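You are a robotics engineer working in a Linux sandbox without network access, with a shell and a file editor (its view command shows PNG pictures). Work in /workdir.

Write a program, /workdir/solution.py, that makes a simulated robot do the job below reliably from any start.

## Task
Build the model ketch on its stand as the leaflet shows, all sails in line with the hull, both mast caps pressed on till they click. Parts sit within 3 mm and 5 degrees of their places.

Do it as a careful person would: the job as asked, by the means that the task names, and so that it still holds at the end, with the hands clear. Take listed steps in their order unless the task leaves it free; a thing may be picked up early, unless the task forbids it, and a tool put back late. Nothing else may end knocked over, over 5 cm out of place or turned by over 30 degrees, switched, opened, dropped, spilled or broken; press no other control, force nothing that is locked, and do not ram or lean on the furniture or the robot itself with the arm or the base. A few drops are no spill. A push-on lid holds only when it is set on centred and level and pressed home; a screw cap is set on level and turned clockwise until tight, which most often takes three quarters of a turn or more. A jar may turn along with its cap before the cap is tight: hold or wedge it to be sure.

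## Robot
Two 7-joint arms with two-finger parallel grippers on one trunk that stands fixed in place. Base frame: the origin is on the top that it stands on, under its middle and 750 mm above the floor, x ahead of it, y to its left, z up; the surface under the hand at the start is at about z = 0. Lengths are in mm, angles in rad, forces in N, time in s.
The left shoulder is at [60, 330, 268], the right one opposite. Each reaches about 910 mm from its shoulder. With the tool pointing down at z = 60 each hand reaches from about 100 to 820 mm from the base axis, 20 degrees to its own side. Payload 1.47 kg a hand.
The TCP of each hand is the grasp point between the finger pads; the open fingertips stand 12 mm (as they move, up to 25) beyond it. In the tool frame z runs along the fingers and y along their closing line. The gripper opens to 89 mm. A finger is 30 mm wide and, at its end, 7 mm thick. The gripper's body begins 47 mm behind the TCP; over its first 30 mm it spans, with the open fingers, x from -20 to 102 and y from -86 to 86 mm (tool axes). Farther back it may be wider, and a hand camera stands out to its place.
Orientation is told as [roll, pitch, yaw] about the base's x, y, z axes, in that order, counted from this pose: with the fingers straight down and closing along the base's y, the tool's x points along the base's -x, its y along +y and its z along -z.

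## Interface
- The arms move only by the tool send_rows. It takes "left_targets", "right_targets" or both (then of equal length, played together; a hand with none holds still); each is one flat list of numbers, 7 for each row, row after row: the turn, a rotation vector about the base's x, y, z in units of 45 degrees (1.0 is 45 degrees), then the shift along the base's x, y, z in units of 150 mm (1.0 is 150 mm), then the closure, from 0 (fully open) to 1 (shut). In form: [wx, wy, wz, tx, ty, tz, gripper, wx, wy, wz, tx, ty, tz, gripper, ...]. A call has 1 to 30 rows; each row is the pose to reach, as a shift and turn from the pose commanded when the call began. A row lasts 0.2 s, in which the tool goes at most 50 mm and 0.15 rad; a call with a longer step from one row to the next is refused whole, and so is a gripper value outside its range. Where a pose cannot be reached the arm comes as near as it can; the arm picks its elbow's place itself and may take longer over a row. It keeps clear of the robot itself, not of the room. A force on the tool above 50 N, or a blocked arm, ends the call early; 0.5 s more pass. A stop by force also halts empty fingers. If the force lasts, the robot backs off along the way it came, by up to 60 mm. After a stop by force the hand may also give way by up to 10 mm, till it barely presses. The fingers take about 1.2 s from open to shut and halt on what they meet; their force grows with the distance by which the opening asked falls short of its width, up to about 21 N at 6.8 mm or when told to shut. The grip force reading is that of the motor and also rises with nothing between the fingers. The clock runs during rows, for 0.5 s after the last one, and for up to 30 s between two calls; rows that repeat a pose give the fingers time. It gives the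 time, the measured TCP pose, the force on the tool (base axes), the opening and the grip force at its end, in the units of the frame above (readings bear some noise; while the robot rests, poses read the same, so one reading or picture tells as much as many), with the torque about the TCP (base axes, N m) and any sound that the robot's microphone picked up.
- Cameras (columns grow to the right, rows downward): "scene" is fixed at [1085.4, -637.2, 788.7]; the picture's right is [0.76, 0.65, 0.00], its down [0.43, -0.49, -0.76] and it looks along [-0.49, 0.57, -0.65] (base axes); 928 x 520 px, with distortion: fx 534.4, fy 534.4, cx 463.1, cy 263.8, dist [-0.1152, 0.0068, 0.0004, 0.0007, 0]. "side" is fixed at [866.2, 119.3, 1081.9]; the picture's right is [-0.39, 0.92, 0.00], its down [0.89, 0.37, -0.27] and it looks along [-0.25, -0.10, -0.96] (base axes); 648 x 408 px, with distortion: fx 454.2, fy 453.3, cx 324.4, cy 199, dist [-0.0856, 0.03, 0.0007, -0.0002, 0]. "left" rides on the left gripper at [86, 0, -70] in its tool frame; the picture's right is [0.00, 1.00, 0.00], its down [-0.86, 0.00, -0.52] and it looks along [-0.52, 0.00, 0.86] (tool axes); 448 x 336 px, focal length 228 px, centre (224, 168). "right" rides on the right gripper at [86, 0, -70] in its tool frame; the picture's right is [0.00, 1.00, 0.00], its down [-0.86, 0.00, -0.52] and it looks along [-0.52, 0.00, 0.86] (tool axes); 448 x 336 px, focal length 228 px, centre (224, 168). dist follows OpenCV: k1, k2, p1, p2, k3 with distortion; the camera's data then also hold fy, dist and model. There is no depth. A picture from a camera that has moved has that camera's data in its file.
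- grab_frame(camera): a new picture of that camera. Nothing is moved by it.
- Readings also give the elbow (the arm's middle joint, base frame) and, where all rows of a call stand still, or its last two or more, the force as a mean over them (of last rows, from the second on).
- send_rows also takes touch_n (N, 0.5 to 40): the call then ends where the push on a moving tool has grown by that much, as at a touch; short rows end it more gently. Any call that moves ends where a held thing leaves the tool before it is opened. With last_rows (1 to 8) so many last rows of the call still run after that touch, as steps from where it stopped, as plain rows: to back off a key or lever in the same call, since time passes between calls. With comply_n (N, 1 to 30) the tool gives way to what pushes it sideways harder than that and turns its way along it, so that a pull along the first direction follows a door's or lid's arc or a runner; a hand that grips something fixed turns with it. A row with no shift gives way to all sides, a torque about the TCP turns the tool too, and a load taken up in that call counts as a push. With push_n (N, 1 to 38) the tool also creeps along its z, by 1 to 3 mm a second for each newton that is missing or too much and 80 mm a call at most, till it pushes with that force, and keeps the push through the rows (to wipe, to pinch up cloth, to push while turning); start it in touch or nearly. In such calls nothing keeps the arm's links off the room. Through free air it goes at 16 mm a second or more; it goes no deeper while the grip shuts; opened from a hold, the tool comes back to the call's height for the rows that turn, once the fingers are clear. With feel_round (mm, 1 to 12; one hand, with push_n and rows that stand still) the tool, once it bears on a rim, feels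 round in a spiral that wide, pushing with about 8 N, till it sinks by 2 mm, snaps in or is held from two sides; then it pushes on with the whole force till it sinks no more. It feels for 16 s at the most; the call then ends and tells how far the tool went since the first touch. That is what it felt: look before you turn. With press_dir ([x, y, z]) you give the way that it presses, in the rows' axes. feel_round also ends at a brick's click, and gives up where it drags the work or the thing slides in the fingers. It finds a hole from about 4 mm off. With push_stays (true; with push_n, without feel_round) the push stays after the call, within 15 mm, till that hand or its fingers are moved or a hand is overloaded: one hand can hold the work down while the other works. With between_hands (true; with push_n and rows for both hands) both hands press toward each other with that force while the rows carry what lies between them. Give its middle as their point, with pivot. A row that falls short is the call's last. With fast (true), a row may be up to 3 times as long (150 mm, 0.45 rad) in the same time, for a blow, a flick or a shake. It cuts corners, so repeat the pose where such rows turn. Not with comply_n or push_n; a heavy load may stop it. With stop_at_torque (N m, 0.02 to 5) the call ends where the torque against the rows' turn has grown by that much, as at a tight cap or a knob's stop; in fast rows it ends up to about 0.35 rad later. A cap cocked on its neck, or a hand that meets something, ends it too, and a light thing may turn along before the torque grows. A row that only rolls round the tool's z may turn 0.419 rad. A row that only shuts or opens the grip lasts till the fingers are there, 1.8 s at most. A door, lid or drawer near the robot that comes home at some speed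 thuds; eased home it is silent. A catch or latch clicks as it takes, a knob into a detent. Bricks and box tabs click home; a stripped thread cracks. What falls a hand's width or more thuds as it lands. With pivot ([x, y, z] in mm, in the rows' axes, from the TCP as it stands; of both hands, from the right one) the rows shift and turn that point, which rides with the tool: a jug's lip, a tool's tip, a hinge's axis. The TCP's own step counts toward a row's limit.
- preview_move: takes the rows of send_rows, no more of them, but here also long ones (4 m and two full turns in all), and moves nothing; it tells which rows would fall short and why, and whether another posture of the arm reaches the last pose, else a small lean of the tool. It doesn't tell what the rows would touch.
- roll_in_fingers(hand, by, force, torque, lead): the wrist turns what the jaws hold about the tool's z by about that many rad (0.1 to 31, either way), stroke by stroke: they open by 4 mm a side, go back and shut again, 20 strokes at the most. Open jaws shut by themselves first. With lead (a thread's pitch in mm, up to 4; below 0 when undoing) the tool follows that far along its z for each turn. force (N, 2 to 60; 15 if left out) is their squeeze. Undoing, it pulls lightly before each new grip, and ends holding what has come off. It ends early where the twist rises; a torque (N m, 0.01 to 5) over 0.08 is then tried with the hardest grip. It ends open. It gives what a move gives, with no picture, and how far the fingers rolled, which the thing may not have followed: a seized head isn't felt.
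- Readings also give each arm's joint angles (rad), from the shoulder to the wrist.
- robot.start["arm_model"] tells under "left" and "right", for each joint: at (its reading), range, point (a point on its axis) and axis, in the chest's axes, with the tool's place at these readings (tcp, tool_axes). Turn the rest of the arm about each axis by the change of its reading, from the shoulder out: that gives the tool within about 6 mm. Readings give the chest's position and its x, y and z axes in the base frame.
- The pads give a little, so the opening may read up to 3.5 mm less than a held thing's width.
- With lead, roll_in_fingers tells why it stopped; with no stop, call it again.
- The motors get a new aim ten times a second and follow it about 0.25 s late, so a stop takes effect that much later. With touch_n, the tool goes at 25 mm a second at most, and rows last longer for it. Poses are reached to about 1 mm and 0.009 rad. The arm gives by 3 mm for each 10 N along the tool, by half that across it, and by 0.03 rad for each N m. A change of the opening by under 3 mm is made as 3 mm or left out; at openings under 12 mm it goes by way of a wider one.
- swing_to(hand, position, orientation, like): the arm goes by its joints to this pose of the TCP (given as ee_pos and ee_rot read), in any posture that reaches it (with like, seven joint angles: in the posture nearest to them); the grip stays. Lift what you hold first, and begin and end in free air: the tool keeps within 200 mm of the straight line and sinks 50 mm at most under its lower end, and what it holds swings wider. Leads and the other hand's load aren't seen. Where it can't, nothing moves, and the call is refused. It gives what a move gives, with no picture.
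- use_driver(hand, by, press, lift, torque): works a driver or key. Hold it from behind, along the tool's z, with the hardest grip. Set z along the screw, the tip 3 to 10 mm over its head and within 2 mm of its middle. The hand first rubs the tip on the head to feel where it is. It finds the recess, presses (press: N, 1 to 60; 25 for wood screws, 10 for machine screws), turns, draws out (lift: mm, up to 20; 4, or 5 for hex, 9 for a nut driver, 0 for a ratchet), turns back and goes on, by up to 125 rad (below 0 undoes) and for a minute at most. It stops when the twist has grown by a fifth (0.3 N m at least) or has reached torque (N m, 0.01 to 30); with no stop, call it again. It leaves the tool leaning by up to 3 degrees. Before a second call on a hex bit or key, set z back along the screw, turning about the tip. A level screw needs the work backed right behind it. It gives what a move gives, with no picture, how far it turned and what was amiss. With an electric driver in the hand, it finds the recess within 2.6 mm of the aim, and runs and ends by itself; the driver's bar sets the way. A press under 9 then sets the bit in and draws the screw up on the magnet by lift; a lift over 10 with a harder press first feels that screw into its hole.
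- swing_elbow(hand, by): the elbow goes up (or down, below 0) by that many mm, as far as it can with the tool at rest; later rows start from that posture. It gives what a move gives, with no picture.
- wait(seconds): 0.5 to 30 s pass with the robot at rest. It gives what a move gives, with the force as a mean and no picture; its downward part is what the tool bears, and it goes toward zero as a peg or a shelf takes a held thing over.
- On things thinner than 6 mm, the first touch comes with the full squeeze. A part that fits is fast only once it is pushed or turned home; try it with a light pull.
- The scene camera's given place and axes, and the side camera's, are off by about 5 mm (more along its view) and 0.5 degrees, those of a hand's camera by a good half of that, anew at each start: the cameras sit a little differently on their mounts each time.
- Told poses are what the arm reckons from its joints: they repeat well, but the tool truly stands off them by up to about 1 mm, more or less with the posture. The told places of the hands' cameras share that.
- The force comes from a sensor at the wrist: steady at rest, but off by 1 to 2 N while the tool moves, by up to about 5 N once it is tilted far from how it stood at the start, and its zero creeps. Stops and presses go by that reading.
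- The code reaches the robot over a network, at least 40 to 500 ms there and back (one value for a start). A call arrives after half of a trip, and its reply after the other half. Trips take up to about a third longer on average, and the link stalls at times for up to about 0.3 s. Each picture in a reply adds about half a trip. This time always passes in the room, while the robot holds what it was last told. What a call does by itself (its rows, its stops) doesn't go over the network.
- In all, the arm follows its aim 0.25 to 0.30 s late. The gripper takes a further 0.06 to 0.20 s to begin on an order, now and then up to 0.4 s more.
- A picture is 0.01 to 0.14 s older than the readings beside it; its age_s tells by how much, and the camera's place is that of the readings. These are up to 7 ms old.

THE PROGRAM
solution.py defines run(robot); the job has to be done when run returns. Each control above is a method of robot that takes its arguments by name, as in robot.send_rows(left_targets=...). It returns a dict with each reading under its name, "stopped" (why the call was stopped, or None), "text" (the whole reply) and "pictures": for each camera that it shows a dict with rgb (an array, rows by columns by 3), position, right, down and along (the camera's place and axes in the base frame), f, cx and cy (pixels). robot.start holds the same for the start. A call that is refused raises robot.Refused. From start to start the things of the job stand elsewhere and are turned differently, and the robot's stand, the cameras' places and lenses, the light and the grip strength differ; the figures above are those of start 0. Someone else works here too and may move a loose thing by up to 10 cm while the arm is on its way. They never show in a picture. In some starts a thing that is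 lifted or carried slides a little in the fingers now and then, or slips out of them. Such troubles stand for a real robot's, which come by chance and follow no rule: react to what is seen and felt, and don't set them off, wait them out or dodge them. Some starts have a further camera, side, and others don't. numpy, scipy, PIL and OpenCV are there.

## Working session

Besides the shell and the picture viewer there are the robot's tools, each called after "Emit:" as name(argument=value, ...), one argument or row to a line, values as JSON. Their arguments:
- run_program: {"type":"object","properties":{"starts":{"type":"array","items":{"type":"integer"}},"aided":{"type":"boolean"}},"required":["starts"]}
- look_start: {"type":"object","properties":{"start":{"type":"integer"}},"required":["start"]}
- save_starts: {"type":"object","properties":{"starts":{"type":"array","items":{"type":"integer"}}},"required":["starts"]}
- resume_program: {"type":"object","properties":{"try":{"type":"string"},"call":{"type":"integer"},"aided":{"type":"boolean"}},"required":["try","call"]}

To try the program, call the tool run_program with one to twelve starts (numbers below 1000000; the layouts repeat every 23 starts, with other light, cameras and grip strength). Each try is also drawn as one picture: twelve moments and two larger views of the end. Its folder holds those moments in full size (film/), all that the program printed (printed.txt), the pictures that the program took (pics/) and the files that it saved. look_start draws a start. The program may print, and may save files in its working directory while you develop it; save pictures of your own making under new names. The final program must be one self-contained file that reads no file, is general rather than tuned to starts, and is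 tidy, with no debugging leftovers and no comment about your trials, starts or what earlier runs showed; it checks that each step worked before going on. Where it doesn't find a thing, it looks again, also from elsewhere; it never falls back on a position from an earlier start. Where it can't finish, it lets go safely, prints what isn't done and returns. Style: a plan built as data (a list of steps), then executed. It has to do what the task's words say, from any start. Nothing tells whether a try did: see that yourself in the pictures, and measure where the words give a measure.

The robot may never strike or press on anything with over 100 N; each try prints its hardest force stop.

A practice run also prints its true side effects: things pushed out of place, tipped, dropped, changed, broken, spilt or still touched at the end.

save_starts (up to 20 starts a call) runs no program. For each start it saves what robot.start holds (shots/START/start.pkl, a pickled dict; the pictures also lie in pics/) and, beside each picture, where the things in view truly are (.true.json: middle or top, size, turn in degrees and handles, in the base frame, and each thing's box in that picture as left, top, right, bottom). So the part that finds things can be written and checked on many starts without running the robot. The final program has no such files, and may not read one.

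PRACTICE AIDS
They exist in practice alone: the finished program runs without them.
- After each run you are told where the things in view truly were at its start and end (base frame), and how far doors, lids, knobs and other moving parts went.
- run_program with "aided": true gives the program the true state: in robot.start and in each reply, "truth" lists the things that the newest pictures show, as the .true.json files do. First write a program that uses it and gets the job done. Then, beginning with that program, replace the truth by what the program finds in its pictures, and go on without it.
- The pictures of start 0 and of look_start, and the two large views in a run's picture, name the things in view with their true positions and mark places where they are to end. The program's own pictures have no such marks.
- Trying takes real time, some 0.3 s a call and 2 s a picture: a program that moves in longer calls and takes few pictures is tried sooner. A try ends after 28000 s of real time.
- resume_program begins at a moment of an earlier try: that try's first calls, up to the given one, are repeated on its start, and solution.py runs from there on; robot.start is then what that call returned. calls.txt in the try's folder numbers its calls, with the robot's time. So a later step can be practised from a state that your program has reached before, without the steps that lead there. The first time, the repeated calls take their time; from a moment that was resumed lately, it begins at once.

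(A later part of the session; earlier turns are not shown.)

```bash
cd /workdir/dev; cat p5_arm.py p6_plan.py
```

```text
# ---------------------------------------------------------------- the arms

UPPER_ARM, FOREARM, FOREARM_KINK, WRIST_OFFSET, HAND_LENGTH = 297.7, 351.3, np.radians(12.75), 76.0, 246.8
FULL_OPENING = 88.8
BACK_OFF = 60.0


class Setback(Exception):
    """Something did not go as planned; it may be worth another try."""


def dot(u, v):
    return (u * v).sum(-1, keepdims=True)


class Posture:
    """How an arm with its elbow up stands at tool poses (one, or an array of them)."""

    def __init__(self, shoulder, poses):
        axis = poses[..., :3, 2]
        self.shoulder = shoulder
        self.hub = poses[..., :3, 3] - HAND_LENGTH * axis
        forearm = unit(self.hub - shoulder) * (1, 1, 0)
        for _ in range(6):
            out = unit(forearm - axis * dot(forearm, axis))
            self.wrist = self.hub - WRIST_OFFSET * out
            ahead = unit(self.wrist - shoulder)
            span = dot(self.wrist - shoulder, ahead)
            up = unit(EZ - ahead * ahead[..., 2:])
            along = (UPPER_ARM ** 2 - FOREARM ** 2 + span ** 2) / (2 * span)
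            self.elbow = shoulder + ahead * along + up * np.sqrt((UPPER_ARM ** 2 - along ** 2).clip(0))
            chord = unit(self.wrist - self.elbow)
            forearm = chord * np.cos(FOREARM_KINK) + unit(chord * dot(up, chord) - up) * np.sin(FOREARM_KINK)
        self.span = span[..., 0]
        self.bend = np.degrees(np.arccos(dot(forearm, axis).clip(-1, 1)))[..., 0]
        x = poses[..., :3, 0]
        self.wind = np.degrees(np.arctan2(dot(np.cross(out, x), axis), dot(out, x)))[..., 0]
        self.roll = np.degrees(np.arccos(dot(unit(np.cross(forearm, axis)), np.cross(up, ahead)).clip(-1, 1)))[..., 0]

    def possible(self, slack=0):
        return ((self.span < 636 + slack) & (self.span > 230 - slack) & (self.bend > 18 - slack) & (self.bend < 160 + slack)
                & (self.roll < 95 + slack))

    @property
    def strain(self):
        """A cost that grows toward the arm's limits, and is infinite beyond them."""
        cost = ((self.span - 590).clip(0) / 25) ** 2 + ((np.abs(self.wind) - 125).clip(0) / 20) ** 2
        cost += ((40 - self.bend).clip(0) / 15) ** 2 + (self.roll / 60) ** 2
        return np.where(self.possible() & (np.abs(self.wind) < 162), cost, np.inf)


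def closure_for(opening):
    return float(np.clip(1 - opening / FULL_OPENING, 0, 1))


class Arm:
    """One arm with its gripper and its camera."""

    def __init__(self, robot, side):
        self.robot, self.side = robot, side
        joint = robot.start["arm_model"][side]["point"][0]
        self.shoulder = np.asarray(robot.start["chest position"]) + joint
        self.offset = np.zeros(3)  # what its told places lack
        self.clicks = 0  # how many were heard while it moved
        self.read(robot.start)
        self.aim = self.pose  # the pose last commanded, from which rows count
        self.closure = closure_for(self.opening)
        self.mount = Body(inv(self.pose) @ camera_pose(robot.start["pictures"][side]))
        self.first_view = self.view(robot.start["pictures"][side])
        self.held = None
        self.source = None  # the pose on the tray that the held part came from, the shift that took it out, and its support there
        self.hold = None  # the held part's pose and a view of it, as last made sure of

    def read(self, reply):
        def reading(name):
            return np.asarray(reply[f"{self.side}_{name}"], float)

        self.pose = shift(*reading("ee_pos") + self.offset)
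        self.pose[:3, :3] = Rotation.from_euler("xyz", reading("ee_rot")).as_matrix()
        self.pose = self.pose @ TOOL_DOWN
        self.opening, self.force = float(reading("opening")), reading("ft_force")
        self.joints = reading("joint angles")
        self.wind = np.degrees(self.joints[6]) * (1 if self.side == "right" else -1)
        self.elbow, self.reply = reading("elbow"), reply
        self.clicks += any(sound in str(reply.get("heard")) for sound in ("click", "snap"))

    def send(self, poses, **options):
        """Plays up to 30 poses as rows. Tells why they were stopped, if they were."""
        rows = [[*rotvec(pose @ inv(self.aim)) * 4 / np.pi, *(pose - self.aim)[:3, 3] / 150, self.closure] for pose in poses]
        try:
            self.read(self.robot.send_rows(**{f"{self.side}_targets": np.ravel(rows).tolist()}, **options))
        except self.robot.Refused as refusal:
            raise Setback(f"a move was refused: {refusal}") from refusal
        astray = self.reply["stopped"] or max(gap(poses[-1], self.pose)) > 2.5
        self.aim = self.pose if astray else between(poses[-1], self.pose, 0.2)
        if self.held and ("left the tool" in (self.reply["stopped"] or "") or self.opening < 1):
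            raise Setback(f"the {self.let_loose().name} slipped out")
        return self.reply["stopped"]

    def let_loose(self):
        """Notes that the held part is on its own again, and gives it."""
        part, self.held = self.held, None
        part.pose, part.carrier = self.pose @ part.pose, None
        return part

    def play(self, poses, **options):
        for start in range(0, len(poses), 30):
            stopped = self.send(poses[start:start + 30], **options)
            if stopped:
                return stopped
        return None

    def follow(self, waypoints, step=40.0, **options):
        """Goes through poses on straight lines."""
        poses, last = [], self.aim
        for pose in waypoints:
            distance, degrees = gap(last, pose)
            count = int(max(distance / step, degrees / 7.5)) + 1
            poses += [between(last, pose, (k + 1) / count) for k in range(count)]
            last = pose
        return self.play(poses, **options)

    def travel(self, poses):
        """Plays a long way in pieces, and keeps the elbow up between them, since it tends to drift."""
        for start in range(0, len(poses), 8):
            sag = Posture(self.shoulder, self.pose).elbow[2] - self.elbow[2]
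            if sag > 6:
                with suppress(self.robot.Refused):
                    self.read(self.robot.swing_elbow(hand=self.side, by=sag + 20))
            stopped = self.follow(poses[start:start + 8])
            if stopped:
                return stopped
        return None

    def grip(self, opening):
        self.closure = closure_for(opening)
        self.send([self.aim])

    def back_off(self):
        """Draws the hand back along its fingers, as far as the arm can."""
        poses = stack(lambda back: self.aim @ shift(z=-back), np.linspace(15, BACK_OFF, 4))
        self.follow(list(itertools.takewhile(lambda pose: Posture(self.shoulder, pose).possible(8), poses)))

    def settle(self):
        self.send([self.aim] * 2)

    def view(self, picture):
        return View(picture, self.mount, self.pose, self.side, self.opening)

    def look(self):
        self.settle()
        return self.view(self.robot.grab_frame(camera=self.side)["pictures"][self.side])


# ---------------------------------------------------------------- planning

def ground(tray, points):
    """The height of the board or the table under points."""
    on_board = (np.abs(apply(inv(tray), points) - BOARD.middle)[..., :2] < BOARD.size[:2] / 2).all(-1)
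    return tray[2, 3] - BOARD_HEIGHT * ~on_board


@cache
def hand_corners(opening):
    return np.concatenate([PALM.corners] + [apply(pose, FINGER_BULK.corners) for pose in finger_poses(opening)])


class Room:
    """What stands in the way: the skins of bodies, the board, the table and the wall beside it."""

    def __init__(self, tray, bodies):
        self.tray = tray
        rim = apply(tray, np.concatenate([np.linspace(a, b, 280) for a, b in zip(BOARD.corners[4:], BOARD.corners[[5, 6, 7, 4]])]))
        points = np.concatenate([rim] + [apply(body.pose, body.shape.skin[0]) for body in bodies])
        self.points = points[np.argsort(points[:, 2])]
        self.tall = self.points[self.points[:, 2] > 60][::6]

    def near(self, corners):
        low, high = corners.min(0) - FAR, corners.max(0) + FAR
        points = self.points[np.searchsorted(self.points[:, 2], low[2]):]
        points = points[(points[:, 0] > low[0]) & (points[:, 0] < high[0])]
        return points[(points[:, 1] > low[1]) & (points[:, 1] < high[1]) & (points[:, 2] < high[2])]

    def bounds(self, corners):
        return min((corners[:, 2] - ground(self.tray, corners)).min(), WALL - (corners[:, 1] - self.tray[1, 3]).max())

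    def clearance(self, pose, shape):
        corners = apply(pose, shape.corners)
        return min(self.bounds(corners), shape.distance(apply(inv(pose), self.near(corners))))

    def hand_clearance(self, tool, opening):
        corners = apply(tool, hand_corners(opening))
        return min(self.bounds(corners), hand_distance(apply(inv(tool), self.near(corners)), opening))

    def arm_clearance(self, shoulder, tools):
        posture = Posture(shoulder, tools)
        least = FAR
        joints = (np.broadcast_to(shoulder, posture.hub.shape), posture.elbow, posture.wrist, posture.hub)
        for starts, ends, radius in zip(joints, joints[1:], (60, 52, 42)):
            for a, b in zip(starts, ends):
                least = min(least, self.line_clearance(a, b, radius))
        return least

    def line_clearance(self, a, b, radius):
        """How near tall things come to a rod between two points."""
        points = self.tall[np.searchsorted(self.tall[:, 2], min(a[2], b[2]) - radius - FAR):] - a
        along = (points @ (b - a) / ((b - a) @ (b - a))).clip(0, 1)
        return np.linalg.norm(points - along[:, None] * (b - a), axis=1).min(initial=FAR + radius) - radius


def hand_distance(points, opening):
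    """How near points, given in the tool's frame, come to the hand. The palm is given a wider berth."""
    folded = points[np.abs(points[:, 0]) < 18 + FAR]
    folded[:, 1] = np.abs(folded[:, 1])
    least = FINGER_BULK.distance(folded - (0, opening / 2, finger_tip(opening)))
    return least if least < 0 else min(least, PALM.distance(points) - 2)


def leg(shoulder, start, end, wind):
    """Poses on a straight line, with the last joint turning evenly so that it never passes its stop."""
    winds = Posture(shoulder, np.array([start, end])).wind
    winds[0] += 360 * np.round((wind - winds[0]) / 360)
    lean = align(start[:3, 2], end[:3, 2])
    count = int(max(gap(start, end)[0] / 18, abs(winds[1] - winds[0]) / 3.5, gap(start, end)[1] / 3.5)) + 1
    shares = np.arange(1, count + 1) / count
    poses = np.array([turn(rotvec(lean) * s) @ start for s in shares])
    poses[:, :3, 3] = start[:3, 3] + (end[:3, 3] - start[:3, 3]) * shares[:, None]
    rolls = winds[0] + (winds[1] - winds[0]) * shares - Posture(shoulder, poses).wind
    return [pose @ turn(EZ, roll) for pose, roll in zip(poses, rolls)], winds[1]


class NoWay(Setback):
    """No free way leads to a pose."""


def route(arm, goal, room):
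    """A free way for the hand and what it holds, as a list of legs."""
    def clearance(pose):
        load = room.clearance(pose @ arm.held.pose, arm.held.shape) if arm.held else FAR
        return min(load, room.hand_clearance(pose, arm.opening))

    def raised(pose, height):
        pose = shift(z=max(0, height - pose[2, 3])) @ pose
        inward = unit((arm.shoulder - pose[:3, 3]) * (1, 1, 0))
        for _ in range(15):
            if Posture(arm.shoulder, pose).span < 632:
                break
            pose = shift(*10 * inward) @ pose
        return pose

    def detours():
        """Stops on the way, with the room to keep: straight up and over at first, then also backing out and round."""
        yield [], 15
        for margin, height in itertools.product((15, 9), range(int(min(arm.pose[2, 3], goal[2, 3])) + 40, 520, 40)):
            yield [raised(arm.pose, height), raised(goal, height)], margin
        dice = np.random.default_rng(0)
        for _ in range(200):
            height, aside = dice.uniform(200, 480), dice.normal(0, 60, (2, 3)) * (1, 1, 0)
            outs = [pose @ shift(z=-dice.choice((0, 40, 80))) for pose in (arm.pose, goal)]
            yield [outs[0], *[raised(shift(*move) @ pose, height) for move, pose in zip(aside, outs)], outs[1]], 9

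    ends = [(arm.pose, clearance(arm.pose)), (goal, max(1, clearance(goal)))]
    links = min(5, room.arm_clearance(arm.shoulder, np.array([arm.pose, goal]))) - 1
    for vias, margin in detours():
        legs, last, wind = [], arm.pose, arm.wind
        for stop in [*vias, goal]:
            if max(gap(last, stop)) > 0.01 or stop is goal:
                poses, wind = leg(arm.shoulder, last, stop, wind)
                legs.append(poses)
                last = stop
        poses = np.concatenate(legs)
        if not Posture(arm.shoulder, poses[2:]).possible(8).all() or room.arm_clearance(arm.shoulder, poses[::2]) < links:
            continue
        if all(clearance(pose) >= min(margin, *(c - 1 + 0.2 * max(0, gap(pose, end)[0] - 50) for end, c in ends)) for pose in poses):
            return legs
    raise NoWay("no free way")


def stack(function, values):
    return np.array([function(value) for value in values])


@cache
def likes_of(kind):
    """The turns that leave a part the same."""
    return stack(lambda k: turn(EZ, 360 * k / kind.symmetry), range(kind.symmetry))


def mismatch(kind, a, b):
    """The degrees by which two poses of a part differ, apart from turns that leave it the same."""
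    return angle(a[:3, 2], b[:3, 2]) if kind.symmetry == ROUND else min(gap(a, b @ like)[1] for like in likes_of(kind))


@cache
def grasps_of(kind):
    """Every way to hold a part: the tool's pose in the part's frame, the pinch and a cost."""
    found = []
    for pinch in kind.pinches:
        frame = shift(*pinch.point) @ align(EY, pinch.across) @ TOOL_DOWN
        for flip, lean, skew in itertools.product((0, 180), np.arange(-180, 180, 7.5), kind.skews):
            turned = frame @ turn(EZ, flip) @ turn(EY, lean) @ turn(EX, skew)
            for bite, offset in itertools.product((16, 12, 9, 7, 5.5, 4, 3, 2.3), (0, -5, 5, -10, 10, -12.5, 12.5)):
                depth = bite + pinch.width / 2 * abs(np.sin(np.radians(skew)))
                cost = pinch.cost + abs(skew) / 3 + (offset / 8) ** 2 + (max(0, 13 - bite) / 5) ** 2 + 3 * (abs(offset) > 10) + 3 * (bite < 3)
                found.append((turned @ shift(offset, 0, depth - finger_tip(pinch.width)), pinch, cost))
    poses, pinches, costs = zip(*found)
    return np.array(poses), pinches, np.array(costs)


@cache
def fits_hand(kind, g):
    """Whether only the pads touch a part in one of its grasps, and nothing on the way there."""
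    grasps, pinches, _ = grasps_of(kind)
    askew = np.linalg.norm(np.cross(grasps[g][:3, 1], pinches[g].across))
    points = apply(inv(grasps[g]), kind.shape.skin[0])
    return all(hand_distance(points + back * EZ, pinches[g].width + 6 + 20 * askew) >= 1 for back in (0, 30))


def turned_alike(poses, other):
    """Which poses are turned by less than about 22 degrees from another."""
    return (poses[:, :3, :3] * other[:3, :3]).sum((1, 2)) > 2.85


class Station:
    """One end of a transfer: what it costs an arm to hold a part at a pose, with each grasp and each like turn.

    travel: the shift that takes the part out of that place. spares: how much wider than the part the jaws may open, and the cost.
    """

    def __init__(self, arm, room, kind, pose, travel, spares, shunned=()):
        self.arm, self.room, self.kind, self.pose, self.travel, self.spares = arm, room, kind, pose, travel, spares
        self.grasps, pinches, _ = grasps_of(kind)
        self.widths = widths = np.array([pinch.width for pinch in pinches])
        self.turns = likes_of(kind)
        self.costs = np.full((len(widths), len(self.turns)), np.inf)
        self.openings = {}
        tips = np.stack([np.c_[np.full(len(widths), x), y * widths / 2, finger_tip(widths)] for x in (-15.5, 15.5) for y in (-1, 1)], 1)
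        for k, like in enumerate(self.turns):
            tools = pose @ like @ self.grasps
            tilt = np.degrees(np.arccos(-tools[:, 2, 2].clip(-1, 1)))
            good = np.flatnonzero(tilt < 70)
            corners = tips[good] @ tools[good, :3, :3].transpose(0, 2, 1) + tools[good, None, :3, 3]
            height = (corners[..., 2] - ground(room.tray, corners)).min(1)
            good = good[height >= 0.5]
            drawn = tools[good]
            drawn[:, :3, 3] += travel
            strain = np.maximum(Posture(arm.shoulder, tools[good]).strain, Posture(arm.shoulder, drawn).strain)
            self.costs[good, k] = strain + (tilt[good] / 35) ** 2
            for other in shunned:
                self.costs[:, k] += 4 * turned_alike(tools, other)

    def examine(self, g, k):
        """Adds to a cost what it lacks for want of room. Tells whether that was still to do."""
        if (g, k) in self.openings:
            return False
        tool, width = self.pose @ self.turns[k] @ self.grasps[g], self.widths[g]
        backs = [tool @ shift(z=-back) for back in (0, 15, 35, BACK_OFF)]
        draws = [shift(*self.travel * s) @ tool for s in np.linspace(0, 1, int(np.linalg.norm(self.travel) / 20) + 2)[1:]]
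        draws.append(shift(z=10) @ draws[-1])
        extra, self.openings[g, k] = np.inf, None
        for spare, cost in self.spares:
            opening, least = min(FULL_OPENING, max(14, width + spare)), FAR
            for pose, jaws in [(tool, width), *[(p, opening) for p in backs], *[(p, width) for p in draws]]:
                least = min(least, self.room.hand_clearance(pose, jaws))
                if least < 0.5:
                    break
            cost += (max(0, 6 - least) / 3.3) ** 2
            if least >= 0.5 and cost < extra:
                extra, self.openings[g, k] = cost, opening
        if extra < np.inf:
            poses = np.array(backs + draws)
            links = self.room.arm_clearance(self.arm.shoulder, poses)
            extra += ((FAR - links) / 15) ** 2 if links > 0 and Posture(self.arm.shoulder, poses).possible().all() else np.inf
            camera = draws[-1] @ self.arm.mount.pose
            extra += 2 * (self.room.line_clearance(camera[:3, 3], apply(camera, 70 * EZ), 12) < 0)
        self.costs[g, k] += extra
        return True


WALL = 740.0
EASY, HARD = 17, 45  # the costs up to which a transfer is made at once, and at all
TAKING, LEAVING = ((18, 0), (9, 1)), ((9, 0),)


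@dataclass(eq=False)
class Transfer:
    """How one arm takes a part from where it is to where it is to go."""
    arm: Arm
    pinch: Pinch
    grasp: np.ndarray  # the tool in the part's frame
    first: np.ndarray  # the like pose of the part that is taken as its own, from its present one
    last: np.ndarray  # the like pose that it is brought to, from the goal
    opening: float
    cost: float


def drawing(kind, pose, distance):
    """The shift that takes a part at a pose out of its seat."""
    return -pose[:3, :3] @ kind.way * distance


def plan_transfer(takes, leaves, limit):
    """The cheapest way to bring a part from one place to another, given as a station for each arm; None if all cost too much."""
    best = None
    for take, leave in zip(takes, leaves):
        grasps, pinches, costs = grasps_of(take.kind)
        totals = costs + take.costs.min(1) + leave.costs.min(1)
        while totals.min() < limit:
            g = totals.argmin()
            i, j = take.costs[g].argmin(), leave.costs[g].argmin()
            if not fits_hand(take.kind, g):
                totals[g] = np.inf
            elif take.examine(g, i) or leave.examine(g, j):
                totals[g] = costs[g] + take.costs[g].min() + leave.costs[g].min()
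            else:
                limit = totals[g]
                best = Transfer(take.arm, pinches[g], grasps[g], take.turns[i], leave.turns[j], take.openings[g, i], limit)
    return best


def choices(arm, kind, station, count):
    """The cheapest grasps that serve at a station, or in free air if there is none; no two of them alike."""
    grasps, pinches, costs = grasps_of(kind)
    extras, found = station.costs if station else np.zeros((len(costs), 1)), []
    totals = costs + extras.min(1)
    while len(found) < count and totals.min() < HARD:
        g = totals.argmin()
        k = extras[g].argmin()
        if not fits_hand(kind, g):
            totals[g] = np.inf
        elif station and station.examine(g, k):
            totals[g] = costs[g] + extras[g].min()
        else:
            opening, like = station.openings[g, k] if station else max(14, pinches[g].width + 9), likes_of(kind)[k]
            found.append(Transfer(arm, pinches[g], grasps[g], like, like, opening, totals[g]))
            totals[turned_alike(grasps, grasps[g]) & (np.linalg.norm((grasps - grasps[g])[:, :3, 3], axis=1) < 14)] = np.inf
    return found


def hand_bodies(tool, opening):
    return [Body(tool, PALM)] + [Body(tool @ pose, FINGER_BULK) for pose in finger_poses(opening)]


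def hands_apart(one, other):
    """Whether a hand can come to its grasp, or leave it, while another one holds the part."""
    points = np.concatenate([apply(inv(one.grasp) @ body.pose, body.shape.skin[0]) for body in hand_bodies(other.grasp, other.pinch.width)])
    return all(hand_distance(points + back * EZ, opening) > 6
               for back, opening in ((0, one.opening), (0, one.pinch.width), (20, one.opening), (45, one.opening)))


MEETINGS = np.array([shift(x, 0, z) @ turn(EZ, yaw) @ turn(EX, roll) @ turn(EY, pitch) for x, z, yaw, roll, pitch in
                     itertools.product((380, 460), (380, 450), (-20, 0, 20), (-20, 0, 20), range(0, 360, 15))])


def meeting_of(giver, taker, shape, room):
    """The pose of a part at which one hand best takes it from the other, and the cost; None if that cannot be done."""
    left, right = sorted((giver, taker), key=lambda hand: hand.arm.side)
    if angle(left.grasp[:3, 2], right.grasp[:3, 2]) < 60 or not (hands_apart(left, right) and hands_apart(right, left)):
        return None
    poses = MEETINGS @ align((right.grasp - left.grasp)[:3, 2], EY) @ shift(*-(left.grasp + right.grasp)[:3, 3] / 2)
    costs = 0
    for hand in (left, right):
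        tools = poses @ hand.grasp
        costs += np.maximum(*(Posture(hand.arm.shoulder, tools @ shift(z=-back)).strain for back in (0, BACK_OFF))) + 2 * (1 + tools[:, 2, 2])
    for k in np.argsort(costs)[:40]:
        tools = [poses[k] @ hand.grasp for hand in (left, right)]
        if costs[k] < 20 and min(room.clearance(poses[k], shape), *(room.hand_clearance(tool, FULL_OPENING) for tool in tools)) > 17:
            return poses[k], costs[k]
    return None


def plan_relay(takes, leaves, limit):
    """The cheapest way to pass a part from hand to hand, once or twice, on its way between two places.

    Gives each hand's transfer and the poses at which the hands meet; None if all ways cost too much.
    """
    kind, arms, best = takes[0].kind, [take.arm for take in takes], None
    meeting = cache(lambda giver, taker: meeting_of(giver, taker, kind.shape, takes[0].room))
    firsts, lasts = ([choices(end.arm, kind, end, count) for end in ends] for ends, count in ((takes, 8), (leaves, 25)))
    relays = [relay for a, b in ((0, 1), (1, 0)) for stages in ((firsts[a], lasts[b]), (firsts[a], choices(arms[b], kind, None, 100), lasts[a]))
              for relay in itertools.product(*stages)]
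    for cost, relay in sorted(((sum(hand.cost + 6 for hand in relay) - 6, relay) for relay in relays), key=first):
        if cost > limit - 4:
            break
        if all(meeting(*pair) for pair in zip(relay, relay[1:])):
            poses, costs = zip(*map(meeting, relay, relay[1:]))
            if cost + sum(costs) < limit:
                limit, best = cost + sum(costs), (relay, poses)
    return best


def viewpoints(arm, target, distance, earlier):
    """Tool poses that aim the camera at a point, with their costs; directions taken earlier are shunned."""
    aims = list(itertools.product(range(0, 360, 30), (-15, 0, 15, 30, 45), (1, 1.3, 1.7, 2.2)))
    poses = stack(lambda aim: turn(EZ, aim[0]) @ turn(EY, aim[1]) @ TOOL_DOWN, aims)
    cameras, scales = poses @ arm.mount.pose, np.array(aims)[:, 2]
    poses[:, :3, 3] = target - cameras[:, :3, 2] * distance * scales[:, None] - cameras[:, :3, 3]
    posture = Posture(arm.shoulder, poses)
    costs = posture.strain + 4 * (scales - 1) + np.abs(posture.wind - arm.wind) / 150 + 3 * (1 + cameras[:, 2, 2])
    costs += np.linalg.norm(poses[:, :3, 3] - arm.pose[:3, 3], axis=1) / 300
    for eye in earlier:
        costs += 6 * (1 - np.degrees(np.arccos((cameras[:, :3, 2] @ unit(target - eye)).clip(-1, 1))) / 45).clip(0)
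    return poses, costs
```

```bash
cd /workdir/dev; cat p8_job.py
```

```text
# ---------------------------------------------------------------- the plan

@dataclass
class Step:
    """What is to be done with a part; for a fit, also what it goes onto and where on that."""
    action: str
    part: str
    parent: str = None
    seat: tuple = None


PLAN = [
    Step("fit", "red hull", "stand", (0, 0, 29.5)),
    Step("fit", "blue hull", "red hull", (0, 0, 46.8)),
    Step("fit", "rudder", "blue hull", (-143, 0, -2)),
    Step("fit", "bowsprit", "blue hull", (120, 0, 4.2)),
    Step("fit", "cask", "blue hull", (-29, 0, 0)),
    Step("fit", "hatch", "blue hull", (76, 0, 0)),
    Step("fit", "dinghy", "blue hull", (13, 0, 0)),
    Step("fit", "cabin", "blue hull", (-62, 0, 0)),
    Step("fit", "lifebuoy", "cabin", (0, 0, 19.4)),
    Step("fit", "short mast", "blue hull", (-95, 0, 0)),
    Step("fit", "long mast", "blue hull", (50, 0, 0)),
    Step("fit", "small sail", "short mast", (0, 0, 24)),
    Step("fit", "large sail", "long mast", (0, 0, 24)),
    Step("fit", "topsail", "long mast", (0, 0, 118)),
    Step("fit", "foresail", "blue hull", (103, 0, 0)),
    Step("fit", "mizzen cap", "short mast", (0, 0, 108)),
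    Step("press", "mizzen cap"),
    Step("fit", "main cap", "long mast", (0, 0, 184)),
    Step("press", "main cap"),
    *[Step("check", name) for name in ("rudder", "bowsprit", "cask", "hatch", "dinghy", "cabin", "lifebuoy", "foresail")],
    Step("trim", "small sail"),
    Step("trim", "topsail"),
    Step("trim", "large sail"),
]
TRIES = 7


# ---------------------------------------------------------------- the workplace: what is where, moving and looking

HOME_HEIGHT = 340.0
SURVEY = ((-330, 40), (-350, -150), (-120, -170), (-100, 20), (130, 20), (130, -170), (370, -150), (350, 40))
SEEN = 0.25  # the likeness from which a part counts as seen


@dataclass(eq=False)
class Part(Body):
    kind: Kind = None
    parent: Body = None
    seat: np.ndarray = None
    support: str = "ground"  # or "holder" or "seat"; None while it is not known where it fell
    tumbled: bool = False  # whether it may lie any way up
    handy: bool = False  # whether it lies so that one move will take it to its seat
    built: bool = False
    clicks: int = 0  # how many had been heard when it was last taken
    misses: list = field(default_factory=list)  # tool poses with which it could not be taken


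def swivelled(pose, degrees):
    return [pose @ turn(EZ, a) for a in degrees]


def middle_of(body):
    return apply(body.pose, body.shape.middle)


class Workplace:
    def __init__(self, robot):
        self.robot = robot
        self.arms = [Arm(robot, side) for side in ("left", "right")]
        self.greys = {arm.side: np.array([4.8, 0.05, 0.12]) for arm in self.arms}
        self.stand, self.board, self.holders, self.leaflet = (
            Body(None, shape, name) for shape, name in
            ((STAND, "stand"), (BOARD, "board"), (HOLDERS, "holders"), (LEAFLET, "leaflet")))
        self.parts = {}
        for step in PLAN:
            if step.action == "fit":
                kind = KINDS[step.part]
                self.parts[step.part] = Part(None, kind.shape, step.part, kind=kind, seat=shift(*step.seat),
                                             parent=self.parts.get(step.parent, self.stand))

    def clicks(self):
        return sum(arm.clicks for arm in self.arms)

    def bodies(self, *but):
        """All that stands in a known place."""
        known = [self.stand, self.holders, self.leaflet, *self.parts.values()]
        return [b for b in known if b.pose is not None and b.carrier is None and b not in but]

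    def room(self, arm, bodies=None):
        parked = [Body(self.home(other), PALM) for other in self.arms if other is not arm]
        return Room(self.board.pose, (self.bodies() if bodies is None else bodies) + parked)

    def goal(self, part):
        """Where a part belongs. On a mast it follows the mast's lean, but stays in line with the hull."""
        parent = part.parent
        if parent is not self.stand and not parent.built:
            return self.goal(parent) @ part.seat
        pose = parent.pose
        if parent is not self.stand and parent.kind.symmetry == ROUND:
            keel = parent.parent.pose
            pose = shift(*pose[:3, 3] - keel[:3, 3]) @ about(keel[:3, 3], align(keel[:3, 2], pose[:3, 2])) @ keel
        return pose @ part.seat

    def level(self, body):
        """The height at which the stand, or a part on it, belongs."""
        return BOARD_HEIGHT if body is self.stand else self.level(body.parent) + body.seat[2, 3]

    def riders(self, body):
        built = [part for part in self.parts.values() if part.built and part.parent is body]
        return built + [rider for part in built for rider in self.riders(part)]

    @staticmethod
    def home(arm):
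        side = np.sign(arm.shoulder[1])
        return shift(390, 420 * side, HOME_HEIGHT) @ turn(EZ, 90 * side) @ TOOL_DOWN

    def away(self, arm):
        """The other arms that are not at home."""
        return [other for other in self.arms if other is not arm and gap(other.pose, self.home(other))[0] > 20]

    def move(self, arm, goal, opening=None):
        """Brings a hand to a pose by a free way, once the other one is out of the way."""
        for other in self.away(arm):
            self.travel(other, self.home(other))
        self.travel(arm, goal, opening)

    def travel(self, arm, goal, opening=None):
        """The fingers take their new opening where nothing is between or beside them."""
        room = self.room(arm)
        if opening is not None and abs(opening - arm.opening) > 2:
            widths = np.linspace(arm.opening, opening, 8)
            roomy = (pose for pose in (arm.pose, goal) if min(room.hand_clearance(pose, width) for width in widths) > 3)
            self.travel(arm, next(roomy, self.home(arm)))
            arm.grip(opening)
        if max(gap(arm.pose, goal)) < 0.5:
            return
        for poses in route(arm, goal, room):
            stopped = arm.travel(poses[1:-1:2] + poses[-1:])
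            if stopped:
                raise Setback(f"stopped on the way: {stopped}")
        if gap(arm.pose, goal)[0] > 3 and (arm.follow([goal]) or gap(arm.pose, goal)[0] > 3):
            raise Setback("the arm falls short")

    def look(self, arm):
        view = arm.look()
        view.balance(self.board.pose, self.bodies(), self.greys[arm.side])
        self.greys[arm.side] = view.grey
        return view

    def look_at(self, body, distance, earlier=(), arms=None, opening=80):
        """Takes a picture of a body from a free place with a clear view, away from the earlier views."""
        target, blockers, found = middle_of(body), self.bodies(body), []
        sample = apply(body.pose, body.shape.skin[0][::max(1, len(body.shape.skin[0]) // 40)])
        for arm in arms or self.arms:
            poses, costs = viewpoints(arm, target, distance, [view.pose[:3, 3] for view in earlier])
            costs += len(self.away(arm)) + np.linalg.norm(target - arm.shoulder) / 100
            room, best = self.room(arm), np.inf
            for k in np.argsort(costs):
                if costs[k] >= best:
                    break
                if (all(room.hand_clearance(poses[k], width) >= 12 for width in (FULL_OPENING, 20))
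                        and room.arm_clearance(arm.shoulder, poses[k:k + 1]) > 10):
                    cost = costs[k] + 8 * obscured((poses[k] @ arm.mount.pose)[:3, 3], sample, blockers).mean()
                    found.append((cost, arm, poses[k]))
                    best = min(best, cost + 1)
        for _, arm, pose in sorted(found, key=first)[:6]:
            with suppress(NoWay):
                self.move(arm, pose, opening)
                return self.look(arm)
        raise Setback(f"no view of the {body.name}")

    def inspect(self, body, count=2, views=(), arms=None):
        """Close views of a body: the given ones and new ones, up to a count."""
        views = list(views)
        while len(views) < count:
            views.append(self.look_at(body, 135 + 0.8 * body.shape.radius, views, arms))
        return views

    def survey(self, centre, reach, distance, views=()):
        """Views that together show the table round a centre: the given ones, and new ones for what they lack."""
        views, spots = list(views), apply(centre, grid((*reach, 0), 30))
        spots = spots[~obscured(centre[:3, 3] + 5000 * EZ, spots, self.bodies())]
        for k in itertools.count():
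            if not len(spots):
                return views
            if k == len(views):
                crowd = (np.linalg.norm(spots[:, None] - spots, axis=2) < 0.45 * distance).sum(1)
                spot = spots[crowd.argmax()]
                spots = spots[np.linalg.norm(spots - spot, axis=1) > 50]
                views.append(self.look_at(Body(shift(*spot), CAP, "table"), distance))
            spots = spots[~views[k].shows(spots, 1.6 * distance, self.bodies())]

    # ---- getting ready

    def get_ready(self):
        """Finds the tray and the leaflet, calibrates the hands' cameras and finds the loose parts."""
        for arm in self.arms:
            arm.follow([shift(z=max(0, HOME_HEIGHT - arm.pose[2, 3])) @ arm.pose])
            arm.travel(leg(arm.shoulder, arm.pose, self.home(arm), arm.wind)[0][::-2][::-1])
        picture = self.robot.grab_frame(camera="scene")["pictures"]["scene"]
        overview = View(picture, Body(camera_pose(picture)))
        self.set_tray(find_tray(overview))
        self.leaflet.pose = find_leaflet([overview], self.board.pose)
        views = [self.look_at(Body(self.board.pose @ shift(*spot), CAP, "tray"), 330, opening=opening)
                 for spot, opening in zip(SURVEY, itertools.cycle((30, 55, FULL_OPENING, 70)))]
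        for arm in self.arms:
            self.fit_fingers(arm, [arm.first_view, *views])
        tray = Body(self.board.pose, TRAY)
        track(tray, views, (), (5, 5, 1, 0.1, 0.1, 1), (25, 25, 0), [(0, 0, a) for a in (-1, 0, 1)])
        self.set_tray(tray.pose)
        views += self.calibrate(views)
        fit([(overview, tray)], {overview.mount: (8, 8, 8, 0.7, 0.7, 0.7)}, (), (10, 8, 6, 4, 3, 2))
        self.leaflet.pose = find_leaflet([overview], self.board.pose)
        self.find_parts(views)

    def set_tray(self, pose):
        """Takes the tray to lie flat on the table at a pose, with the parts that come in holders in them."""
        pose = shift(*pose[:2, 3], BOARD_HEIGHT) @ turn(EZ, heading(pose))
        self.stand.pose = self.board.pose = self.holders.pose = pose
        for part in self.parts.values():
            if part.kind.holder is not None:
                part.pose, part.support = pose @ part.kind.holder, "holder"

    @staticmethod
    def fit_fingers(arm, views):
        """Corrects the camera's place on the hand by where it sees the fingers."""
        terms = [(view, finger) for view in views if view.side == arm.side for finger in fingers_of(view)]
        for reach, step, blur in ((8, 1.0, 1.5), (1.6, 0.4, 0)):
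            shifts = grid([reach] * 3, step)
            arm.mount.pose = shift(*-shifts[agreement(terms, (), shifts, blur).argmax()]) @ arm.mount.pose
        fit(terms, {arm.mount: (2, 2, 2, 0.3, 0.3, 0.3)}, reaches=(3, 2, 2))

    def calibrate(self, earlier):
        """Fits each camera's mount from views all round the stand, and brings both arms to agree on where that is."""
        stands, taken = [], []
        for arm in self.arms:
            taken += self.inspect(self.stand, 4, arms=[arm])
            views = [view for view in [arm.first_view, *earlier, *taken] if view.side == arm.side]
            stand = Body(self.stand.pose, STAND)
            terms = [(view, body) for view in views for body in [stand, *fingers_of(view)]]
            fit(terms, {stand: (2, 2, 1, 0.1, 0.1, 0.5), arm.mount: (1, 1, 1, 0.35, 0.35, 0.35)}, self.bodies(self.stand), (5, 4, 3, 2, 2))
            stands.append(stand.pose)
        self.set_tray(between(*stands, 0.5))
        for arm, stand in zip(self.arms, stands):
            arm.offset = (self.stand.pose - stand)[:3, 3]
            arm.pose = arm.aim = shift(*arm.offset) @ arm.pose
            note(f"offset {arm.offset.round(1)}")
        return taken

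    # ---- finding parts

    def find_parts(self, views):
        """Finds the loose parts: the hulls first, then the small ones, each where it is likeliest."""
        centre, reach = self.board.pose @ shift(0, -80), (480, 170)
        views = self.survey(centre, reach, 330, views)
        for large in (True, False):
            missing = [part for part in self.parts.values() if part.pose is None and part.kind.large == large]
            offers = [(score, kind, pose) for kind in dict.fromkeys(part.kind for part in missing)
                      for score, pose in candidates(kind, False, views, self.bodies(), self.board.pose, centre, np.add(reach, 50))]
            for score, kind, pose in sorted(offers, key=first, reverse=True):
                part = next((part for part in missing if part.kind is kind and part.pose is None), None)
                clear = all(other.shape.distance(apply(inv(other.pose) @ pose, kind.shape.skin[0])) > -3 for other in self.bodies())
                if part and clear and score > SEEN:
                    part.pose = pose
                    note(f"found {part.name} {score:.2f}", part)
        for part in self.parts.values():
            if part.pose is None:
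                self.search(part)

    def locate(self, part):
        """Looks closely at a part and fits it; searches for it if it is not where it was."""
        if part.pose is None or part.support is None or self.examine(part) < SEEN:
            self.search(part)

    def search(self, part):
        """Looks for a part: in its holder or its seat if it was last near these, round that place, and then everywhere."""
        tray, kind, part.handy = self.board.pose, part.kind, False
        rounds = [(tray @ shift(0, -40), (540, 210), distance) for distance in (330, 220)]
        if part.pose is not None:
            last, part.tumbled = middle_of(part), part.tumbled or part.support != "ground"
            rounds.insert(0, (shift(*last[:2], BOARD_HEIGHT), (150, 150), 300))
            places = {"seat": self.goal(part), "holder": None if kind.holder is None else tray @ kind.holder}
            for part.support, part.pose in places.items():
                if part.pose is not None and np.linalg.norm((middle_of(part) - last)[:2]) < 40 and self.examine(part) > SEEN + 0.1:
                    return
        part.support = "ground"
        for centre, reach, distance in rounds:
            part.pose = None
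            views = self.survey(centre, reach, distance)
            offers = candidates(kind, part.tumbled, views, self.bodies(), tray, centre, np.add(reach, 30))
            note(f"  search {part.name} {len(views)} views {[round(float(score), 2) for score, _ in offers]}")
            for score, part.pose in offers[:3]:
                if score > 0.1 and self.examine(part) > SEEN + 0.05:
                    return
            part.pose, part.tumbled = None, True
        raise Setback(f"the {part.name} is nowhere to be seen")

    def examine(self, part, views=()):
        """Fits a part in close views, near where it is believed to be. Gives its likeness."""
        views = self.inspect(part, 2, views)
        if part.support == "holder":
            track(part, views, self.bodies(part), RESTING, (6, 6, 0), [(0, 0, a) for a in range(-32, 33, 4)])
        elif part.support == "seat":
            self.fit_seat(part, views)
            self.fit_seated(part, views)
        else:
            believed = part.pose
            while lead_of_best(part, believed, views, self.bodies(part), self.board.pose) < 0.05 and len(views) < 5:
                views = self.inspect(part, len(views) + 1, views)
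        score = likeness(part, views, self.bodies(part))
        note(f"  examined {part.name} {part.support} {len(views)} views {score:.2f} ({agreement([(v, part) for v in views], self.bodies(part))[0]:.2f})", part)
        return score

    def displace(self, body, pose):
        """Gives a body a new pose; all that is built on it goes along."""
        for rider in self.riders(body):
            rider.pose = pose @ inv(body.pose) @ rider.pose
        body.pose = pose

    def fit_seat(self, part, views):
        """Fits what a part goes onto, a mast with the sleeves on it. Tells whether the newest view shows that it has moved."""
        parent, before = part.parent, part.parent.pose
        sails = [sail for sail in self.parts.values() if sail.parent is parent and sail.support == "seat" and sail.kind.swivels]
        sleeves = [Solid((sail.shape.solids[0].corners + sail.seat[:3, 3]).reshape(2, -1, 3)) for sail in sails]
        sheets = [Body(sail.pose, Shape(*sail.shape.solids[1:])) for sail in sails]
        twin = Body(before, Shape(*parent.shape.solids, *sleeves) if sails else parent.shape, pivot=parent.pivot)
        blockers = self.bodies(parent, *sails) + sheets + [arm.held for arm in self.arms if arm.held]
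        if sum(view.support(twin, STILL, blockers, 0)[1] for view in views) < 60:
            return False
        if parent.pivot:
            spread, reach = (0.7, 0.7, 0.7, 1, 1, 0), (0, 0, 0)
            turns = [(a, b, 0) for a in range(-2, 3) for b in range(-2, 3)]
        else:
            spread, reach, turns = (1, 1, 0.3, 0.4, 0.1, 0.3), (8, 8, 0), [(0, 0, a) for a in range(-3, 4)]
            twin.pose = shift(*before[:2, 3], self.level(parent)) @ turn(EZ, heading(before))
        score, pose = track(twin, views, blockers, spread, reach, turns), twin.pose
        newest = agreement([(views[-1], twin)], blockers)[0]
        alone = track(twin, views[-1:], blockers, spread, reach, turns) if len(views) > 1 else 0
        moved = alone > max(0.35, newest + 0.15) and np.linalg.norm(apply(twin.pose, part.seat[:3, 3]) - apply(pose, part.seat[:3, 3])) > 2
        if moved or score > 0.2:
            self.displace(parent, twin.pose if moved else pose)
        note(f"    seat {score:.2f} {newest:.2f} {alone:.2f} {'MOVED' * int(moved)} moved {(apply(parent.pose, part.seat[:3, 3]) - apply(before, part.seat[:3, 3])).round(1)} {np.degrees(rotvec(parent.pose @ inv(before))).round(1)}")
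        return moved

    def review(self):
        """Looks whether the tray has been pushed. If so, all that is on it has gone along."""
        views = self.inspect(self.stand, 2, arms=[arm for arm in self.arms if not arm.held])
        stand = Body(self.board.pose, STAND)
        score = track(stand, views, self.bodies(self.stand), (2, 2, 0.3, 0, 0, 0.5), (20, 20, 0), [(0, 0, a) for a in range(-8, 9)])
        pose = shift(*stand.pose[:2, 3], BOARD_HEIGHT) @ turn(EZ, heading(stand.pose))
        note(f"  review {score:.2f} {np.round(gap(pose, self.board.pose), 1)}")
        if score < 0.3 or max(np.divide(gap(pose, self.board.pose), (2, 0.6))) < 1:
            return
        for part in self.bodies(self.stand, self.holders, self.leaflet):
            if part.support != "seat" and ground(self.board.pose, middle_of(part)) > 0:
                part.pose = pose @ inv(self.board.pose) @ part.pose
        self.stand.pose = self.board.pose = self.holders.pose = pose
        for part in self.parts.values():
            if part.built and part.kind.shape in (RED_HULL, BLUE_HULL):
                self.displace(part, self.goal(part))

    def fit_seated(self, part, views):
        """Fits a part that was let go in its seat, from where it belongs and from where it was let go."""
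        goal = self.goal(part)
        like = min(goal @ likes_of(part.kind), key=lambda pose: gap(pose, part.pose)[1])
        turns = [(0, 0, a) for a in range(-30, 31, 2)] if part.kind.swivels else [(0, 0, 0), *np.r_[np.eye(3), -np.eye(3)] * 3]
        found = []
        for part.pose, doubt in ((like, 0), (part.pose, 0.02)):
            found.append((track(part, views, self.bodies(part), (1, 1, 1, 1.5, 1.5, 2), (4, 4, 4), turns) - doubt, part.pose))
        part.pose = max(found, key=first)[1]
```

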